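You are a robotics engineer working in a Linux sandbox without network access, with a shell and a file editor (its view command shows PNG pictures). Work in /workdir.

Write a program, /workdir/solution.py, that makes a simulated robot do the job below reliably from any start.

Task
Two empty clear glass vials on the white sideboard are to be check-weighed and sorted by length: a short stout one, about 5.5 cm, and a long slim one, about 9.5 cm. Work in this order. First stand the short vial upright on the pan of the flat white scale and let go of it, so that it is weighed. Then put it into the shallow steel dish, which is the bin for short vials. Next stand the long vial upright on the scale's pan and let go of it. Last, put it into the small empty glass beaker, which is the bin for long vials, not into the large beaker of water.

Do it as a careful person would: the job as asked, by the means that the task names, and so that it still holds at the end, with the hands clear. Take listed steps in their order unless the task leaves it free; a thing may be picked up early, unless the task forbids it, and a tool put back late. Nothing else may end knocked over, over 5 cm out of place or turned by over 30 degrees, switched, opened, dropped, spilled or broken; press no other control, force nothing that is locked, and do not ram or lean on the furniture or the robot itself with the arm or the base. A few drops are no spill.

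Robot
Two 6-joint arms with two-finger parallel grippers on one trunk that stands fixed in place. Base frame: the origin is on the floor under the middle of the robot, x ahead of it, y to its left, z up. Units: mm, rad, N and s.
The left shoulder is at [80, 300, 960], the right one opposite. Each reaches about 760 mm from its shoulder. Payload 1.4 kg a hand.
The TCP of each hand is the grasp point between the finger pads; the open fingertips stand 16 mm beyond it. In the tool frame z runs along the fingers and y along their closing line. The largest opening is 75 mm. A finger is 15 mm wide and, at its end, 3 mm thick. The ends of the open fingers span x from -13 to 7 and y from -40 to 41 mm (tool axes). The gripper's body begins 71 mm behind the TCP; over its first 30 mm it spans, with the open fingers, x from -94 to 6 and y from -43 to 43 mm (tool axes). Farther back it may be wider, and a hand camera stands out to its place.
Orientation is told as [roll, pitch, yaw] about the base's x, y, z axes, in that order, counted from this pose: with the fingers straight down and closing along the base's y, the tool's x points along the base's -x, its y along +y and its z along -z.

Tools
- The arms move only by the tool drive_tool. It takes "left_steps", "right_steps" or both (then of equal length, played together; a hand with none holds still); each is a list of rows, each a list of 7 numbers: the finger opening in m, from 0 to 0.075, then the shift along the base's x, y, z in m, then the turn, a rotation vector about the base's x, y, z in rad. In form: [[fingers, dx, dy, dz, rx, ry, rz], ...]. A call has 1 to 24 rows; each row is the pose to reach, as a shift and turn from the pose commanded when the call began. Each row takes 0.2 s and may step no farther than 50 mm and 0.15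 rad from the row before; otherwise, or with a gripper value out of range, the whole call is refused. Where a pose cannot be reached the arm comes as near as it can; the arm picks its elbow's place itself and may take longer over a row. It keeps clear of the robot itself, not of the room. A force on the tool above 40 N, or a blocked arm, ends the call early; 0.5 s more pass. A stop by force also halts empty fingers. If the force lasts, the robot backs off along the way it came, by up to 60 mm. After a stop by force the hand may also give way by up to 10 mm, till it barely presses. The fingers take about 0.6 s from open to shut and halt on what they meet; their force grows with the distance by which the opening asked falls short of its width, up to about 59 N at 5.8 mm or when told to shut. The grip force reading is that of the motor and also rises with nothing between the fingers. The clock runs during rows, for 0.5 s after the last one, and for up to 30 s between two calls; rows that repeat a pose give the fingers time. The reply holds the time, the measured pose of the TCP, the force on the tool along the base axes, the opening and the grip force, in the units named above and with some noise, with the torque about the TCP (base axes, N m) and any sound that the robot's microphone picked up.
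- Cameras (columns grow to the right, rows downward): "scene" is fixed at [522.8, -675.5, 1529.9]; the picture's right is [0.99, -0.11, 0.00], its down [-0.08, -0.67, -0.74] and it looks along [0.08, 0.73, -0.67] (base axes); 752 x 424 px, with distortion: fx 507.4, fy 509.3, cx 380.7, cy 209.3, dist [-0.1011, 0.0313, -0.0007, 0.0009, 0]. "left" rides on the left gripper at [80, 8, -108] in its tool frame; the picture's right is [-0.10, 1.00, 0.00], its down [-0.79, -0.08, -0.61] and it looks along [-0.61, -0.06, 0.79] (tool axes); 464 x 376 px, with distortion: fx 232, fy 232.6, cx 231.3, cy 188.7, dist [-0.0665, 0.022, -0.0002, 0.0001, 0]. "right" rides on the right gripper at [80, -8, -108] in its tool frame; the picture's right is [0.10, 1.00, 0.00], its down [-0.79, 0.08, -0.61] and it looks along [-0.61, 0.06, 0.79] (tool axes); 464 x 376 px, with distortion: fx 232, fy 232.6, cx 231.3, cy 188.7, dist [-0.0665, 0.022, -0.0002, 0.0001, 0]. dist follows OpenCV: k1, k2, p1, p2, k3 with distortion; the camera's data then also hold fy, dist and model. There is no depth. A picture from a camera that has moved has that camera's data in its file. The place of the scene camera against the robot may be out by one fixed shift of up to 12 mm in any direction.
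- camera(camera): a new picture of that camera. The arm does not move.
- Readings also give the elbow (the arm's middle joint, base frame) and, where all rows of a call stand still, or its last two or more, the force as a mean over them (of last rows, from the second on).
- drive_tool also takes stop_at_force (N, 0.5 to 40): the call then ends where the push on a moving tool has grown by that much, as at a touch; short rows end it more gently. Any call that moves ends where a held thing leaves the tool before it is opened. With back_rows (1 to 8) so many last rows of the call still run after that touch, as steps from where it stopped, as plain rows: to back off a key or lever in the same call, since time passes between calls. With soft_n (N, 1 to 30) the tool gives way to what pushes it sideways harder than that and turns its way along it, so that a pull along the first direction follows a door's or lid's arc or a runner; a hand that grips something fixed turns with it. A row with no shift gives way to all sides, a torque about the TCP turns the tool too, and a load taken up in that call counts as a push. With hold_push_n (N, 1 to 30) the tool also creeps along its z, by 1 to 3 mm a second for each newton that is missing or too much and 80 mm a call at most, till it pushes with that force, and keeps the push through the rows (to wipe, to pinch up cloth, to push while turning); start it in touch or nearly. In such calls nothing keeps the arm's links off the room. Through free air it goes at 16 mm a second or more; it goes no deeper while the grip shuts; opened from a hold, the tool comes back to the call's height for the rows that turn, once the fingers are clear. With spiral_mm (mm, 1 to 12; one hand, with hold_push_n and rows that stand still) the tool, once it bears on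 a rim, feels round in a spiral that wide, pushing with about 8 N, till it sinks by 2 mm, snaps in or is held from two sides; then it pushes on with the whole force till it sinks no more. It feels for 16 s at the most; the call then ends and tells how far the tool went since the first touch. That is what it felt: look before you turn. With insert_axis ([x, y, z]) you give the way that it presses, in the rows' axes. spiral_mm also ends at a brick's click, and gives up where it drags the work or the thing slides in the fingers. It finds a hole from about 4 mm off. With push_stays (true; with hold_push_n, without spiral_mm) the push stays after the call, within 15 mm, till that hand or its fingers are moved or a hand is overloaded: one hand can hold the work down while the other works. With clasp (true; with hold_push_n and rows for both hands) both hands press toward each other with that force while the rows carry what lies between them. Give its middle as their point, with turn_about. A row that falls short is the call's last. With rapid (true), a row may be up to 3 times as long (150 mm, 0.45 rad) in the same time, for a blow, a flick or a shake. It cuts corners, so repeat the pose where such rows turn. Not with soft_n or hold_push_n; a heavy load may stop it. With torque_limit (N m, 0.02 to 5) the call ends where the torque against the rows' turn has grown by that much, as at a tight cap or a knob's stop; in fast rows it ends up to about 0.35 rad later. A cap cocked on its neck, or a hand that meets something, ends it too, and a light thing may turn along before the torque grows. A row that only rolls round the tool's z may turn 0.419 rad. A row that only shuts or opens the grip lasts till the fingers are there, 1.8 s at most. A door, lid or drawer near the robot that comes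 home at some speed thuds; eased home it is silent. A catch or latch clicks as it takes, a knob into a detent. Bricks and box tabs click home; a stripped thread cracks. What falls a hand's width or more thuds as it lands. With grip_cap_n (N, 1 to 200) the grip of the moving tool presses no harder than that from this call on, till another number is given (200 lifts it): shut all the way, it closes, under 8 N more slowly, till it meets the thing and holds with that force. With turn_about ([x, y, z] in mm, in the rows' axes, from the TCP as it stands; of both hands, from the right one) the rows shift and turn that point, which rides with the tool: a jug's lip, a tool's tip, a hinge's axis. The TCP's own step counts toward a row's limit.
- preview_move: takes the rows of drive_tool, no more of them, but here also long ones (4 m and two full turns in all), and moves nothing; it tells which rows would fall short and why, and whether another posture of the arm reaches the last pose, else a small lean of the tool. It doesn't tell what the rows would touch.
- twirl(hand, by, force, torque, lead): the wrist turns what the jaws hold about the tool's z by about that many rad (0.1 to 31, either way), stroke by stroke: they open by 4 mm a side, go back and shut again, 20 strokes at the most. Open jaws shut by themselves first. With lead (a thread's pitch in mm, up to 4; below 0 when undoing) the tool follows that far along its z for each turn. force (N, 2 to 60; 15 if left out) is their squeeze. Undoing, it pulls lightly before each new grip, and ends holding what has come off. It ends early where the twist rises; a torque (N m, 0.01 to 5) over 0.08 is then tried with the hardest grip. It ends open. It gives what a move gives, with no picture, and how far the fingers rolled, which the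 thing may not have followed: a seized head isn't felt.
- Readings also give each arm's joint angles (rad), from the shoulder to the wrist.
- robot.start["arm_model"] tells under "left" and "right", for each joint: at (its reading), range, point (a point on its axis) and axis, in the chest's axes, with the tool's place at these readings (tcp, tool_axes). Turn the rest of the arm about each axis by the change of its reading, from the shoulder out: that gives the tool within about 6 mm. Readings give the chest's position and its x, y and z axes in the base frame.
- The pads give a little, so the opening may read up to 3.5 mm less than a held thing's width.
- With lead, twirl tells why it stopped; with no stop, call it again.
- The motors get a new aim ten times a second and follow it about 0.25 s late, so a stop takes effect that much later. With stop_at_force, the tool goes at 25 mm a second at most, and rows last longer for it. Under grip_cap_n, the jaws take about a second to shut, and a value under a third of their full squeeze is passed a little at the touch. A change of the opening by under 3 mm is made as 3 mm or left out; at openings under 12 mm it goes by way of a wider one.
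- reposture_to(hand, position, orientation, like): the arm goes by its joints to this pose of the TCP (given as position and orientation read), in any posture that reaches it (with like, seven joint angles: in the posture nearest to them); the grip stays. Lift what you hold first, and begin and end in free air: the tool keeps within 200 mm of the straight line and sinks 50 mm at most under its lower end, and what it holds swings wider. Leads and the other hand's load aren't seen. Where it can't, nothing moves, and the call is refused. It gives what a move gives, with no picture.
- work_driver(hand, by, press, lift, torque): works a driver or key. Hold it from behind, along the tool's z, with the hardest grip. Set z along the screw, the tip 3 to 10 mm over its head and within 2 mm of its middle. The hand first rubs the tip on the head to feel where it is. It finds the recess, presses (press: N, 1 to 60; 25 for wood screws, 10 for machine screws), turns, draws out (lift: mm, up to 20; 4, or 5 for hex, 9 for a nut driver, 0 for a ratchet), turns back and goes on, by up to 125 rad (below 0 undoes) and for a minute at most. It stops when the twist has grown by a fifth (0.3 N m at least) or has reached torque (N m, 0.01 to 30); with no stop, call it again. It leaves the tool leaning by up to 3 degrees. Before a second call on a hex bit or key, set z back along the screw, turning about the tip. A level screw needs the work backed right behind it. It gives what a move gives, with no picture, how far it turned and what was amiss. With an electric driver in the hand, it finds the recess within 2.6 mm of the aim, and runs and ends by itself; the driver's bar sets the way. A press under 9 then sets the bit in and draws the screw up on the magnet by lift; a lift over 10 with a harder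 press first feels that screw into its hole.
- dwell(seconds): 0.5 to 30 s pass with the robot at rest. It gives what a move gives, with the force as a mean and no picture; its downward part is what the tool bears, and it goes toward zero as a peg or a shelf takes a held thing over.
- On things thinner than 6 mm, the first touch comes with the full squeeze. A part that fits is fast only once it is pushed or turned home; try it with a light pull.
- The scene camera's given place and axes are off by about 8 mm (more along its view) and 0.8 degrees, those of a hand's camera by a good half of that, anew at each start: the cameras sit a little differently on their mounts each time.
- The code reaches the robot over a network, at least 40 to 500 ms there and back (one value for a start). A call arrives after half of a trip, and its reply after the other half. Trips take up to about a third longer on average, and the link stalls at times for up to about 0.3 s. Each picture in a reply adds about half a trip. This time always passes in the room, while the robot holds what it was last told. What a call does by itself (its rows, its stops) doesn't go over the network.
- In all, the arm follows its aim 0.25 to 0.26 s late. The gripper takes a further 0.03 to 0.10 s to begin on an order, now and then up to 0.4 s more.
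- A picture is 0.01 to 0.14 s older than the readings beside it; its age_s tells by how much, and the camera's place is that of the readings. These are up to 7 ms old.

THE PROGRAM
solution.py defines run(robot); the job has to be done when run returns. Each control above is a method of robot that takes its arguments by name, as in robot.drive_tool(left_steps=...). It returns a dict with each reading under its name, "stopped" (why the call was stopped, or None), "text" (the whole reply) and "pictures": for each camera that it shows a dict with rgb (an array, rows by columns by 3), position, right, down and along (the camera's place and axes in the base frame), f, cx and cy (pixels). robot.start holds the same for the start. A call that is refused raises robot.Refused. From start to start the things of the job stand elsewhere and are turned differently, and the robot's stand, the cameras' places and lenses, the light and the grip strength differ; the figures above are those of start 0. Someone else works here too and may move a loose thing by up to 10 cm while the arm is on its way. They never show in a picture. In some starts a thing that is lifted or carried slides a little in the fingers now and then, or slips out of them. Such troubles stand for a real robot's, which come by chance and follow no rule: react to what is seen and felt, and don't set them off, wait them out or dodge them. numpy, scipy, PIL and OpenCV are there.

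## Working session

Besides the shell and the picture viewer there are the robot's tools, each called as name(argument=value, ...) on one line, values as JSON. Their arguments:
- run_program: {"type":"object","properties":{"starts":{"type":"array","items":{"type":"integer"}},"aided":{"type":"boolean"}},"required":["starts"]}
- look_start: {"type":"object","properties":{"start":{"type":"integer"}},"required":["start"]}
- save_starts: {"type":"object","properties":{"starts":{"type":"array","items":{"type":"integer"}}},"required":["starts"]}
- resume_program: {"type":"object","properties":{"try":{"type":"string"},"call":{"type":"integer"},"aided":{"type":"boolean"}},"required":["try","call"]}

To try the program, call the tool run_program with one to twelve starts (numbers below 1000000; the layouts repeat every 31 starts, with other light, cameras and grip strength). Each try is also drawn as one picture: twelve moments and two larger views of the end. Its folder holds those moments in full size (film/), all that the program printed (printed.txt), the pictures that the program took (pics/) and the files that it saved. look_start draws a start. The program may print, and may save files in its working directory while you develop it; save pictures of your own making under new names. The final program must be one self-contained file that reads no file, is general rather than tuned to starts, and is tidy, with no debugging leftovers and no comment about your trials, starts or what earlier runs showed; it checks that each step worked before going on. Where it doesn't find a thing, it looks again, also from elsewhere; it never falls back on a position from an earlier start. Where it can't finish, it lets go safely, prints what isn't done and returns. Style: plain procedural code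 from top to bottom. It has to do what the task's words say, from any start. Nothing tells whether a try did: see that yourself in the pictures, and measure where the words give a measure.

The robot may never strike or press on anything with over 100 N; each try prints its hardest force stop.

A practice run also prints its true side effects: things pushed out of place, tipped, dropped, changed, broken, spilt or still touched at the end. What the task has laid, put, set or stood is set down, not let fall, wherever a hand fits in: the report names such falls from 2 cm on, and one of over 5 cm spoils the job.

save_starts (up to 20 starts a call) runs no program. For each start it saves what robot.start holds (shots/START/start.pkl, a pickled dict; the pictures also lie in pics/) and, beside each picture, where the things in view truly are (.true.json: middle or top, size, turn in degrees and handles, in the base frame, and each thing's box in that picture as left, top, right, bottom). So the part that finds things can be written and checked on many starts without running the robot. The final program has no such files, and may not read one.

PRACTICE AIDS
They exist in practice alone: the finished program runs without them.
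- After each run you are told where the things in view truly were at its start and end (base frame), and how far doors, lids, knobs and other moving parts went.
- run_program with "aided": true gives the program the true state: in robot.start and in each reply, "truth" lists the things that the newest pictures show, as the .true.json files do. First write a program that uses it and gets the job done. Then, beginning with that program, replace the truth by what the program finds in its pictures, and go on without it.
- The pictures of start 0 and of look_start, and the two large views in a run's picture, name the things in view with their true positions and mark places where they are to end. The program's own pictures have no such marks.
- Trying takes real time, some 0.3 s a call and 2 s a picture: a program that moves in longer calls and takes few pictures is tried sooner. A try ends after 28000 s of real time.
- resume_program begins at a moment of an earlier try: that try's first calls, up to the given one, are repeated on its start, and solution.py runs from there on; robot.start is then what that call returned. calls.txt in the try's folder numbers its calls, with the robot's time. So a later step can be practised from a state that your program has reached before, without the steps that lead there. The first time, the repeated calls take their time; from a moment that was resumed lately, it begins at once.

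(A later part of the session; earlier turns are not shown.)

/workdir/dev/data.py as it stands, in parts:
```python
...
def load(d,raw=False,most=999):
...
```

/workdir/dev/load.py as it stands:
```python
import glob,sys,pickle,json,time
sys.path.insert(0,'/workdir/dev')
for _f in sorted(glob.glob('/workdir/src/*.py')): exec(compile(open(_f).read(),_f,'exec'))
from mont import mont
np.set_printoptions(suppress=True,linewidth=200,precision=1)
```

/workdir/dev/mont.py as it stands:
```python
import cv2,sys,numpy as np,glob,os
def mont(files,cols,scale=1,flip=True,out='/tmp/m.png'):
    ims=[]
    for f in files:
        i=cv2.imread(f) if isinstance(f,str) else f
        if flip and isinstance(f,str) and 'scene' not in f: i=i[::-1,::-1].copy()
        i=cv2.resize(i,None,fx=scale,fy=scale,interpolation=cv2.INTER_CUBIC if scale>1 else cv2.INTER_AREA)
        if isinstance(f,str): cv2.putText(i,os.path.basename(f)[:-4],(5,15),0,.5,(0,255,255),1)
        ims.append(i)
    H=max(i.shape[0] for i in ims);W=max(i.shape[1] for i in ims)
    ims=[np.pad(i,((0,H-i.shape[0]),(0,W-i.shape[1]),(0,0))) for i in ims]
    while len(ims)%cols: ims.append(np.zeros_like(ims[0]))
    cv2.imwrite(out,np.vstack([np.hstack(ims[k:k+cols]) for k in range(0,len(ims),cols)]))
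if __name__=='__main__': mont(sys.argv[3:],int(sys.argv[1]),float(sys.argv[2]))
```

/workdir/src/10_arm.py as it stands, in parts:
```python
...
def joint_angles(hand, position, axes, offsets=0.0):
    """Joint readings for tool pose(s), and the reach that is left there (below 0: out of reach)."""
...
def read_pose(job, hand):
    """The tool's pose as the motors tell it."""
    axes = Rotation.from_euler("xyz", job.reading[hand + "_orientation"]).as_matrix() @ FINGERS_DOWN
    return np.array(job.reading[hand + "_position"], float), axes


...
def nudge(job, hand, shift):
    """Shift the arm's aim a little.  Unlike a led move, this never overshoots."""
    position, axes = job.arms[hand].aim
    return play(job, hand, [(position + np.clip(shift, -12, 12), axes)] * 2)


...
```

```bash
cd /workdir && cat > dev/resp.py <<'E'
# response of the arm: error at the end of led moves and gain of nudges, per run
exec(open('/workdir/dev/load.py').read())
for d in sys.argv[1:]:
    P=pickle.load(open(d+'/log.pkl','rb')); L=[e for e in P['log'] if e['name']!='note']; prev=P['start']; G=[];Fo=[];lag=[]
    for e in L:
        o=e['out']
        if e['name']=='camera': continue
        if e['name']=='drive_tool':
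            h=[x for x in('left','right') if x+'_steps' in e['kw']][0]; rows=np.array(e['kw'][h+'_steps']); fn=[s.split(':')[0] for s in e['stack']]
            dz=o[h+'_position'][2]-prev[h+'_position'][2]; arm=e['job']['arms'][h]; job=SimpleNamespace(reading=o,arms=e['job']['arms'])
            if fn[-3:-1]==['settle','nudge']: G.append((1000*rows[-1,3],dz))
            reach=joint_angles(h,*read_pose(job,h))[1]; Fo.append((reach,np.linalg.norm(o[h+'_contact_force'])))
            if fn[-3:-1] in(['take','move'],['feel_down','move']): lag.append(arm.aim[0][2]+1000*rows[-1,3]-o[h+'_position'][2])
        prev=o
    Fo=np.array(Fo)
    print(d.split('/')[-1][4:],'nudge(cmd>got)',' '.join('%.0f>%.0f'%g for g in G[:14]),'| force by reach',*['%d:%.0f'%(a,Fo[(Fo[:,0]>=a)&(Fo[:,0]<b),1].max(initial=0)) for a,b in((0,8),(8,15),(15,25),(25,50),(50,999))])
E
python3 dev/resp.py runs/008_start0 runs/009_*; python3 dev/rep.py 1 runs/009_start{11,12,13,14,15,2} | grep -v "reach\|target_moved" | cut -c1-170
```

```text
start0 nudge(cmd>got) 0>1 -2>0 5>1 5>1 | force by reach 0:8 8:10 15:15 25:11 50:11
start1 nudge(cmd>got) 4>-2 6>-6 12>20 3>1 1>-4 5>3 6>-9 12>20 -5>-11 6>7 4>-10 12>26 -11>-28 12>34 | force by reach 0:16 8:16 15:17 25:10 50:12
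start11 nudge(cmd>got) -1>-0 -0>0 -0>-10 9>-2 0>0 0>-9 9>0 -0>-1 1>-10 11>1 0>0 0>-7 7>-2 -0>-2 | force by reach 0:7 8:0 15:17 25:15 50:13
start12 nudge(cmd>got) -0>-0 0>-4 -2>-2 -4>-14 11>19 -8>-25 12>29 -12>-31 12>35 -1>-10 9>6 | force by reach 0:7 8:16 15:16 25:13 50:11
start13 nudge(cmd>got) 1>0 -0>-0 5>-1 5>6 | force by reach 0:0 8:17 15:11 25:14 50:8
start14 nudge(cmd>got) -2>-3 | force by reach 0:8 8:7 15:9 25:16 50:10
start15 nudge(cmd>got) 3>0 3>1 5>-2 7>8 2>8 -6>-2 -4>-4 5>-0 6>5 -4>-2 | force by reach 0:10 8:9 15:12 25:14 50:12
start2 nudge(cmd>got) 3>0 2>0 4>3 5>2 | force by reach 0:13 8:17 15:15 25:12 50:8
start6 nudge(cmd>got) 0>1 -0>-3 -0>0 -1>-3 0>-8 8>-1 9>30 -1>-3 -0>-0 | force by reach 0:12 8:16 15:16 25:15 50:11
start8 nudge(cmd>got) 0>-12 12>25 -12>-30 -1>-9 8>7 -12>-28 12>5 10>29 | force by reach 0:17 8:17 15:16 25:10 50:13
start9 nudge(cmd>got) -0>0 | force by reach 0:13 8:10 15:14 25:12 50:10
   18 find large beaker -> False   score 0.19
   43 release short vial foot 818->818 tilt 1->0
   62 relocate dish -> True  err [-5.8 -9.5] -4° score 0.33
   70 release short vial foot 804->804 tilt 2->0
   106   long vial shifts [ 7.  3. -1.] tilt 5->2 in set_down/back_off/set_fingers
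   106 release long vial foot 818->818 tilt 5->2
   123 take  -> None  
   136 take  -> None  
   149 take  -> None  
   162 take  -> None  
   176 travel left -> False  
   178 relocate beaker -> True  err [  2.7 -15. ] score 0.57
   185 lower_into_beaker right -> True  err(ahead,side,up) [-7.6  0.1 -5.2] tilt est 7 true 7 foot 817 vial-beaker [ 1.  -1.7]
   186   long vial shifts [  4.  -2. -15.] tilt 7->0 in set_down/back_off/set_fingers
   186 release long vial foot 817->803 tilt 7->0
   29   short vial shifts [-1.  3.  1.] tilt 0->0 in take/set_fingers
   44 release short vial foot 818->818 tilt 1->0
   47 sight short vial -> None  err [ 5.5 -0.8]
   47 is_at left short vial scale -> False  
   72 release short vial foot 818->818 tilt 0->0
   92 take  -> None  
   109 relocate dish -> True  err [-13.2 -27. ] 1° score 0.49
   111 relocate dish -> False  err [-13.2 -27. ] 1° score 0.25
   113 relocate dish -> True  err [ -5.7 -16.5] -1° score 0.37
   113 spot right dish -> True  err [ -5.7 -16.5] -1°
   118 relocate dish -> True  err [-10.2 -16.5] 1° score 0.34
   126 release short vial foot 804->804 tilt 0->0
   154 release long vial foot 818->818 tilt 1->0
   173 relocate beaker -> True  err [-114.7  -68.5] score 0.40
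   182 relocate beaker -> True  err [-112.7  -26. ] score 0.41
   186 relocate beaker -> True  err [-6.2 10.5] score 0.35
   186 spot left beaker -> True  err [-6.2 10.5]
   194 lower_into_beaker right -> True  err(ahead,side,up) [-4.1 -0.4 -1. ] tilt est 1 true 1 foot 817 vial-beaker [-2.  11.2]
   195   long vial shifts [ -2.   0. -14.] tilt 1->0 in set_down/back_off/set_fingers
   195 release long vial foot 817->803 tilt 1->0
   24 sight short vial -> None  err [ 2.6 -3. ]
   24 take  -> None  
   30 sight short vial -> None  err [ 2.6 -3. ]
   30 take  -> None  
   40   short vial shifts [-4. -4.  1.] tilt 0->2 in take/set_fingers
   60   short vial shifts [ 1. -1. -1.] tilt 4->0 in set_down/back_off/set_fingers
   60 release short vial foot 818->818 tilt 4->0
   79 relocate dish -> False  err [-2.4 -0.5] 1° score 0.27
   88 relocate dish -> False  err [-5.4 -2. ] -1° score 0.34
   104 release short vial foot 804->804 tilt 2->0
   117   long vial shifts [-4. -1.  0.] tilt 0->1 in take/set_fingers
   123 update_grip  -> None  err(ahead,side,up) [ 9.5 -0.2 -5.1] tilt est 1 true 1 foot 845
   123 update_lean  -> None  err(ahead,side,up) [ 9.2 -0.2 -5. ] tilt est 2 true 1 foot 845
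   123 hover scale -> [646.9 -69.6 818.    0.    0.4  52.   -0.5]  err(ahead,side,up) [ 9.2 -0.2 -5. ] tilt est 2 true 1 foot 845
   139   long vial shifts [ 4.  1. -1.] tilt 5->0 in set_down/back_off/set_fingers
   139 release long vial foot 818->818 tilt 5->0
   159 relocate beaker -> True  err [-7.9  4.5] score 0.35
   164 lower_into_beaker right -> True  err(ahead,side,up) [-5.1 -0.5 -6.4] tilt est 1 true 0 foot 823 vial-beaker [-2.9  1.2]
   165   long vial shifts [  1.   0. -20.] tilt 0->0 in set_down/back_off/set_fingers
   165 release long vial foot 823->803 tilt 0->0
== 009_start14 OK t0/0 140 calls r0/5 r0/2 r0/4 r23/1
   27   short vial shifts [-1. -4.  1.] tilt 0->0 in take/set_fingers
   49   short vial shifts [ 2.  0. -1.] tilt 5->0 in set_down/back_off/set_fingers
   49 release short vial foot 818->818 tilt 5->0
   77 release short vial foot 804->804 tilt 2->0
   112   long vial shifts [3. 1. 0.] tilt 4->1 in set_down/back_off/set_fingers
   112 release long vial foot 818->818 tilt 4->1
   134 lower_into_beaker right -> True  err(ahead,side,up) [-4.2  0.2 -5.5] tilt est 0 true 1 foot 826 vial-beaker [1.1 1.9]
   135   long vial shifts [  0.   0. -23.] tilt 1->0 in set_down/back_off/set_fingers
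   135 release long vial foot 826->803 tilt 1->0
   18 find beaker -> False   score 0.17
   32 travel right -> False  
   34 find large beaker -> False   score 0.19
   61 release short vial foot 818->818 tilt 2->0
   74   short vial shifts [-1. -3.  1.] tilt 0->0 in take/set_fingers
   88 release short vial foot 804->804 tilt 1->0
   98 sight long vial -> None  err [ 6.6 -5.5]
   98 take  -> None  
   120 release long vial foot 818->818 tilt 1->0
   136 hover beaker -> None  err(ahead,side,up) [-3.3 -2.1  1.9] tilt est 1 true 1 foot 841
   136 set_down beaker -> False  
   147 release long vial foot 818->818 tilt 1->0
   176 lower_into_beaker right -> True  err(ahead,side,up) [ 1.4 -4.6 -2.4] tilt est 1 true 2 foot 819 vial-beaker [1.2 0.8]
   177   long vial shifts [ -3.   0. -16.] tilt 2->1 in set_down/back_off/set_fingers
   177 release long vial foot 819->803 tilt 2->1
   18 find large beaker -> False   score 0.20
   28 take  -> {hand=left width=20.8 pitch=0.94 foot=[30.1 -0.  21.4]}  err(ahead,side,up) [ 1.   0.4 16.9] tilt est 0 true 13 foot 807
   29 update_grip  -> None  err(ahead,side,up) [0.9 0.4 2.9] tilt est 0 true 13 foot 807
   33 update_grip  -> None  err(ahead,side,up) [ 2.7 -2.8  3.2] tilt est 1 true 13 foot 835
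   37 update_grip  -> None  err(ahead,side,up) [ 9.3 -3.   0.5] tilt est 0 true 1 foot 842
   37 update_lean  -> None  err(ahead,side,up) [ 9.3 -3.   0.5] tilt est 0 true 1 foot 842
   37 hover scale -> [609.5  -4.8 818.    0.   -0.5  52.    3. ]  err(ahead,side,up) [ 9.3 -3.   0.5] tilt est 0 true 1 foot 842
   43 release short vial foot 818->818 tilt 1->0
   62 relocate dish -> True  err [ 9.4 52.5] 0° score 0.46
   64 relocate dish -> False  err [ 9.4 52.5] 0° score 0.35
   66 relocate dish -> False  err [ 9.4 52.5] 0° score 0.29
   82 relocate dish -> True  err [ 9.4 52. ] -2° score 0.39
   84 relocate dish -> True  err [14.9 24. ] 0° score 0.44
   86 relocate dish -> True  err [19.4 28.5] 0° score 0.38
   86 spot right dish -> True  err [19.4 28.5] 0°
   91 relocate dish -> True  err [19.4 45. ] -90° score 0.44
   95 relocate dish -> True  err [19.6 43.3] 88° score 0.53
   102 release short vial foot 804->804 tilt 2->0
   118 take  -> {hand=right width=17.2 pitch=0.87 foot=[42.7  0.  35.2]}  err(ahead,side,up) [ 1.5 -0.7  6.1] tilt est 1 true 8 foot 815
   119 update_grip  -> None  err(ahead,side,up) [ 1.5 -0.7  5.1] tilt est 1 true 8 foot 815
   123 update_grip  -> None  err(ahead,side,up) [4.2 2.9 4.4] tilt est 1 true 7 foot 833
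   135 release long vial foot 818->818 tilt 3->0
   159 lower_into_beaker right -> True  err(ahead,side,up) [-3.6 -0.7 -5.3] tilt est 1 true 1 foot 817 vial-beaker [-1.4  2.4]
   160   long vial shifts [  4.   1. -13.] tilt 1->5 in set_down/back_off/set_fingers
   160 release long vial foot 817->803 tilt 1->5
   161   long vial shifts [-3. -1. -1.] tilt 5->0 in set_down/back_off/move
```

```bash
cd /workdir; ls; ls src dev; wc -l src/*.py
```

```text
dev
pics
runs
shots
solution.py
src
start0
dev:
aid.py
base.py
build.py
bundle.py
crops.py
data.py
grips.py
gt.py
lag.py
lm.py
load.py
mont.py
notes.py
old
old2
ortho.py
rec.py
rep.py
resp.py
s1.py
show.py
slides.py
trace.py
truecam.py

src:
00_head.py
10_arm.py
20_cam.py
30_find.py
35_cal.py
40_plan.py
50_job.py
   59 src/00_head.py
  174 src/10_arm.py
   80 src/20_cam.py
  228 src/30_find.py
  113 src/35_cal.py
  248 src/40_plan.py
  281 src/50_job.py
 1183 total
```

```bash
cd /workdir; cat src/00_head.py src/10_arm.py src/20_cam.py
```

```text
"""Check-weigh two glass vials and sort them by length.

The hand cameras survey the sideboard, which also calibrates each hand.  Every vial is then taken
from the side, stood on the scale, let go, taken again and set into its bin.  Lengths are in mm and
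angles in rad; places are in the base frame unless a comment says otherwise.
"""
import re
from types import SimpleNamespace

import cv2
import numpy as np
from scipy import ndimage
from scipy.optimize import least_squares
from scipy.spatial.transform import Rotation

DEG = np.pi / 180
UP = np.array([0.0, 0.0, 1.0])
HANDS = ("left", "right")
OTHER = {"left": "right", "right": "left"}
SIDE = {"left": 1, "right": -1}

# The furniture and the things on it.
TABLE_Z, TABLE_DEPTH = 800.0, 412.0
FRONT_NEAREST, FRONT_FARTHEST = 400.0, 620.0  # the range in which the sideboard's front edge is sought
PAN_Z, PAN_AHEAD = 818.0, 18.0
DISH_FLOOR_Z, DISH_RIM_Z = 804.0, 822.0
BEAKER_FLOOR_Z, BEAKER_RIM_Z, BEAKER_RADIUS = 803.0, 872.0, 25.5
VIALS = {
    "short vial": SimpleNamespace(width=21.0, shoulder=45.0, length=55.0, tipping=21 * DEG, grips=(27.0, 32.0, 37.0)),
    "long vial": SimpleNamespace(width=18.0, shoulder=85.5, length=94.0, tipping=10.5 * DEG, grips=(57.0, 67.0)),
}
STEPS = (("short vial", "scale"), ("short vial", "dish"), ("long vial", "scale"), ("long vial", "beaker"))
# Upright prisms that the hands keep clear of: half length, half width, rounding, top.
SHAPES = {
    "scale": (92, 67, 18, PAN_Z + 2),
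    "cleaner": (66, 90, 12, 925),
    "bottle": (0, 0, 31, 927),
    "second bottle": (0, 0, 31, 927),
    "large beaker": (0, 0, 47, 925),
    "dish": (70, 50, 0, DISH_RIM_Z),
    "beaker": (0, 0, 30, BEAKER_RIM_Z),
    "long vial": (0, 0, 13, TABLE_Z + 94),
    "short vial": (0, 0, 15, TABLE_Z + 55),
}

# The arm.
SHOULDER_Z, UPPER_ARM, FOREARM, ELBOW_BEND, WRIST_LINK = 960.0, 264.0, 252.2, 0.2402, 73.9
WRIST_IN_TOOL = np.array([-43.5, 0.0, -166.5])
JOINT_LOW = np.array([-2.5, -1.53, 0.03, -1.53, -1.53, -2.05])
JOINT_HIGH = np.array([2.5, 2.05, 3.05, 1.53, 1.53, 2.05])
JOINT_SAG = np.array([0.0, 0.75, 1.0, 0.0, 0.0, 0.0]) * DEG  # how far the joints usually lie from their readings
JOINT_SCATTER = np.array([0.6, 0.4, 0.5, 3.5, 3.5, 3.5]) * DEG
FINGERS_DOWN = np.diag([-1.0, 1.0, -1.0])
CAMERA_LEVEL = 52.4 * DEG  # the pitch at which a hand camera looks level
WIDE_OPEN = 75.0
GRIP_FORCE = 25
STAND_OFF = 55.0
LIFT = 26.0  # how far a carried vial's foot stays above what it is taken from or brought to
IMPOSSIBLE = 100.0
# ---------------------------------------------------------------- kinematics and motion

def heading(angle):
    """Level unit vector(s) at an angle from the base's x."""
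    return np.stack([np.cos(angle), np.sin(angle), np.zeros(np.shape(angle))], -1)


def spin(rotvec):
    return Rotation.from_rotvec(rotvec).as_matrix()


def turn_between(start, end):
    return Rotation.from_matrix(end @ start.T).as_rotvec()


def tool_axes(pitch, yaw):
    """Axes of a tool that points along yaw, raised by pitch from straight down, closing level."""
    pitch, yaw = np.broadcast_arrays(pitch, yaw)
    sin, cos, ahead = np.sin(pitch)[..., None], np.cos(pitch)[..., None], heading(yaw)
    return np.stack([-cos * ahead - sin * UP, heading(yaw + np.pi / 2), sin * ahead - cos * UP], -1)


def arm_foot(hand):
    return np.array([60.0, 300.0 * SIDE[hand], 0.0])


def bearing(origin, point):
    offset = np.asarray(point)[..., :2] - origin[:2]
    return np.arctan2(offset[..., 1], offset[..., 0])


def joint_angles(hand, position, axes, offsets=0.0):
    """Joint readings for tool pose(s), and the reach that is left there (below 0: out of reach)."""
    wrist = position + axes @ WRIST_IN_TOOL - arm_foot(hand)
    swing = np.arctan2(wrist[..., 1], wrist[..., 0])
    along, across = (np.einsum("...i,...ij->...j", heading(a), axes) for a in (swing, swing + np.pi / 2))
    slope = np.arctan2(along[..., 2], axes[..., 2, 2]) % (2 * np.pi)
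    out = np.hypot(wrist[..., 0], wrist[..., 1]) - 20 - WRIST_LINK * np.sin(slope)
    rise = wrist[..., 2] - SHOULDER_Z - WRIST_LINK * np.cos(slope)
    span = np.hypot(out, rise)
    bend = np.arccos(np.clip((span ** 2 - UPPER_ARM ** 2 - FOREARM ** 2) / (2 * UPPER_ARM * FOREARM), -1, 1))
    shoulder = np.arctan2(out, rise) - np.arctan2(FOREARM * np.sin(bend), UPPER_ARM + FOREARM * np.cos(bend))
    elbow = bend + ELBOW_BEND
    joints = np.stack([swing, shoulder, elbow, slope - shoulder - elbow,
                       np.arcsin(across[..., 2]), np.arctan2(across[..., 0], across[..., 1])], -1) - offsets
    to_stops = np.minimum(joints - JOINT_LOW, JOINT_HIGH - joints).min(-1)
    return joints, np.minimum(UPPER_ARM + FOREARM - span, 200 * to_stops)


def tool_pose(hand, joints):
    swing, shoulder, elbow, wrist, sideways, roll = joints
    slopes = np.array([shoulder, shoulder + elbow - ELBOW_BEND, shoulder + elbow + wrist])
    links = np.array([UPPER_ARM, FOREARM, WRIST_LINK])
    centre = (arm_foot(hand) + (20 + links @ np.sin(slopes)) * heading(swing)
              + (SHOULDER_Z + links @ np.cos(slopes)) * UP)
    axes = tool_axes(np.pi - slopes[2], swing) @ spin([-sideways, 0, 0]) @ spin([0, 0, roll])
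    return centre - axes @ WRIST_IN_TOOL, axes


def read_pose(job, hand):
    """The tool's pose as the motors tell it."""
    axes = Rotation.from_euler("xyz", job.reading[hand + "_orientation"]).as_matrix() @ FINGERS_DOWN
    return np.array(job.reading[hand + "_position"], float), axes


def read_joints(job, hand):
    return joint_angles(hand, *read_pose(job, hand))[0]


def corrected_pose(arm, joints, offsets):
    """Where the tool is when its joints lie off their readings.  At the arm's first pose its place reads true."""
    position, axes = tool_pose(arm.hand, joints + offsets)
    return position + anchor_shift(arm, offsets), axes


def anchor_shift(arm, offsets):
    return tool_pose(arm.hand, arm.first_joints)[0] - tool_pose(arm.hand, arm.first_joints + offsets)[0]


def true_pose(job, hand):
    return corrected_pose(job.arms[hand], read_joints(job, hand), job.arms[hand].offsets)


def solve(job, hand, position, axes):
    """The joint readings at true pose(s) of the tool, and the reach that is left there."""
    arm = job.arms[hand]
    return joint_angles(hand, position - anchor_shift(arm, arm.offsets), axes, arm.offsets)


def between(poses, step):
    """The poses along straight lines through the given ones, at most a step apart."""
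    positions, turned = [], []
    for (start, start_axes), (end, end_axes) in zip(poses, poses[1:]):
        turn = turn_between(start_axes, end_axes)
        count = int(max(np.linalg.norm(end - start) / step, np.linalg.norm(turn) / min(0.1, step / 200))) + 1
        for share in np.arange(1, count + 1) / count:
            positions.append(start + share * (end - start))
            turned.append(spin(share * turn) @ start_axes)
    return np.array(positions), np.array(turned)


def play(job, hand, aims, **options):
    """Send poses to the arm as rows.  Tells whether all of them were played."""
    arm = job.arms[hand]
    for first in range(0, len(aims), 24):
        batch = aims[first:first + 24]
        rows = [[arm.opening / 1000, *((position - arm.aim[0]) / 1000).tolist(),
                 *turn_between(arm.aim[1], axes).tolist()] for position, axes in batch]
        job.reading = job.robot.drive_tool(**{hand + "_steps": rows}, **options)
        short = re.search(r"out of reach.*?\(row (\d+).*?short by ([\d.]+) mm", job.reading["text"])
        if short and not job.reading["stopped"] and float(short[2]) < 3:
            arm.aim = batch[int(short[1]) - 1]
            return False
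        if job.reading["stopped"] or "out of reach" in job.reading["text"]:
            arm.aim = read_pose(job, hand)
            return False
        arm.aim = batch[-1]
    return True


def friction_lag(joints, way):
    """How far friction keeps the joints behind their aim, for their ways of turning from -1 to 1."""
    band = np.array([0.12, 0.45 + 0.6 * np.sin(max(joints[1], 0)), 0.45, 0.35, 0.3, 0.3])
    return (band * way - [0, 0.1, 0.12, 0.05, 0, 0]) * DEG


def move(job, hand, poses, step=30.0):
    """Take the tool through true poses, leading each joint by what its friction holds it back."""
    arm = job.arms[hand]
    joints = read_joints(job, hand)
    surplus = joint_angles(hand, *arm.aim)[0] - joints - friction_lag(joints, arm.way)
    aims, last = [], arm.aim
    for wanted in solve(job, hand, *between([true_pose(job, hand)] + poses, step))[0]:
        way = np.clip(arm.way + (wanted - joints) / (0.3 * DEG), -1, 1)
        surplus *= np.exp(-np.linalg.norm(wanted - joints) / (12 * DEG) - 1.5 * abs(way - arm.way).max())
        joints, arm.way = wanted, way
        aim = tool_pose(hand, joints + friction_lag(joints, way) + surplus)
        if np.linalg.norm(aim[0] - last[0]) > 48 or np.linalg.norm(turn_between(last[1], aim[1])) > 0.14:
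            aims += zip(*between([last, aim], 30))
        else:
            aims.append(aim)
        last = aim
    return play(job, hand, aims + [last])


def nudge(job, hand, shift):
    """Shift the arm's aim a little.  Unlike a led move, this never overshoots."""
    position, axes = job.arms[hand].aim
    return play(job, hand, [(position + np.clip(shift, -12, 12), axes)] * 2)


def settle(job, hand, position, tolerance=2.5):
    """Nudge the tool onto a place that it has come near from above.  Gives the shift that remains."""
    for _ in range(3):
        error = position - true_pose(job, hand)[0]
        if np.hypot(*error[:2]) < tolerance and -tolerance < error[2] < 2 * tolerance:
            break
        nudge(job, hand, error)
    return position - true_pose(job, hand)[0]


def pressing(job, hand):
    """How far the arm's aim lies below the tool, beyond what friction explains on the way down."""
    position, axes = read_pose(job, hand)
    joints = read_joints(job, hand)
    way = np.sign(joint_angles(hand, position - UP, axes)[0] - joints)
    return tool_pose(hand, joints + friction_lag(joints, way))[0][2] - job.arms[hand].aim[0][2]


def set_fingers(job, hand, opening, rows=2, **options):
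    """Change the opening with the arm at rest.  Gives the width that the fingers reach."""
    job.arms[hand].opening = float(opening)
    play(job, hand, [job.arms[hand].aim] * rows, **options)
    return job.reading[hand + "_grip_width"]
# ---------------------------------------------------------------- pictures

def blur(image, sigma):
    return cv2.GaussianBlur(image, (0, 0), sigma)


def texture(light):
    """How much an image varies in the direction in which it varies least: high for clutter, low for edges."""
    down, across = np.gradient(light)
    xx, xy, yy = (blur(product, 1.2) for product in (across * across, across * down, down * down))
    return np.sqrt(np.maximum((xx + yy) / 2 - np.hypot((xx - yy) / 2, xy), 0))


def free_of_hands(job, view):
    """A map that is 1 wherever neither of the dark grippers hides the room."""
    dark = view.light < np.percentile(view.light, 65) - 0.62
    _, parts = cv2.connectedComponents(cv2.morphologyEx(dark.astype(np.uint8), cv2.MORPH_OPEN, np.ones((3, 3))))
    other = OTHER[view.arm.hand]
    position, axes = true_pose(job, other)
    marks = project(view, position + hand_spheres(other, job.reading[other + "_grip_width"])[:, :3] @ axes.T)
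    labels = np.r_[parts[-25:, 190:275].ravel(), sample(np.float32(parts), marks.round())]
    hands = cv2.morphologyEx(np.isin(parts, labels[labels > 0]).astype(np.uint8), cv2.MORPH_CLOSE, np.ones((5, 5)))
    return 1 - cv2.dilate(hands, np.ones((5, 5))).astype(np.float32)


def make_view(job, hand, picture):
    """A hand camera's picture as maps that depend little on the light, with the pose it was taken in."""
    logs = np.log(blur(picture["rgb"].astype(np.float32), 0.6) + 8)
    light, redness = logs.mean(2), blur(logs[..., 0] - logs[..., 1], 0.8)
    left, _, right = np.linalg.svd(np.array([picture["right"], picture["down"], picture["along"]], float).T)
    position, axes = read_pose(job, hand)
    view = placed(SimpleNamespace(
        arm=job.arms[hand], picture=picture, joints=read_joints(job, hand), light=light, plainness=-texture(light),
        redness=redness, greenness=-redness, warmth=logs[..., 0] - logs[..., 2],
        lens_position=(np.array(picture["position"]) - position) @ axes, lens_axes=axes.T @ left @ right),
        job.arms[hand].offsets)
    view.free = free_of_hands(job, view)
    return view


def look(job, hand):
    return make_view(job, hand, job.robot.camera(camera=hand)["pictures"][hand])


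def placed(view, offsets):
    """The view with its camera where it truly is, given the offsets of the arm's joints."""
    position, axes = corrected_pose(view.arm, view.joints, offsets)
    eye = position + axes @ (view.lens_position + view.arm.mount)
    return SimpleNamespace(**{**vars(view), "eye": eye, "axes": axes @ view.lens_axes})


def to_pixels(view, rays):
    """Pixels of directions in the camera's axes; far outside the picture for what it cannot see."""
    picture = view.picture
    depth = np.maximum(rays[..., 2], 1e-3)
    x, y = np.clip(rays[..., 0] / depth, -2, 2), np.clip(rays[..., 1] / depth, -2, 2)
    square = np.minimum(x * x + y * y, 2)
    bend = 1 + square * (picture["dist"][0] + square * picture["dist"][1])
    return np.stack([picture["f"] * bend * x + picture["cx"], picture["fy"] * bend * y + picture["cy"]], -1)


def project(view, points):
    return to_pixels(view, (points - view.eye.astype(points.dtype)) @ view.axes.astype(points.dtype))


def sample(image, pixels):
    """An image's values at pixels of any array shape; zero outside of it."""
    flat = np.asarray(pixels, np.float32).reshape(-1, 2)
    padded = np.resize(flat, (len(flat) // 1000 + 1, 1000, 2))
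    return cv2.remap(image, padded, None, cv2.INTER_LINEAR).ravel()[:len(flat)].reshape(pixels.shape[:-1])


def grid(*ranges):
    """All combinations of the ranges' values, one in each row."""
    return np.stack(np.meshgrid(*ranges, indexing="ij"), -1).reshape(-1, len(ranges)).astype(float)


def spread(half, step):
    count = int(round(half / step))
    return step * np.arange(-count, count + 1)
```

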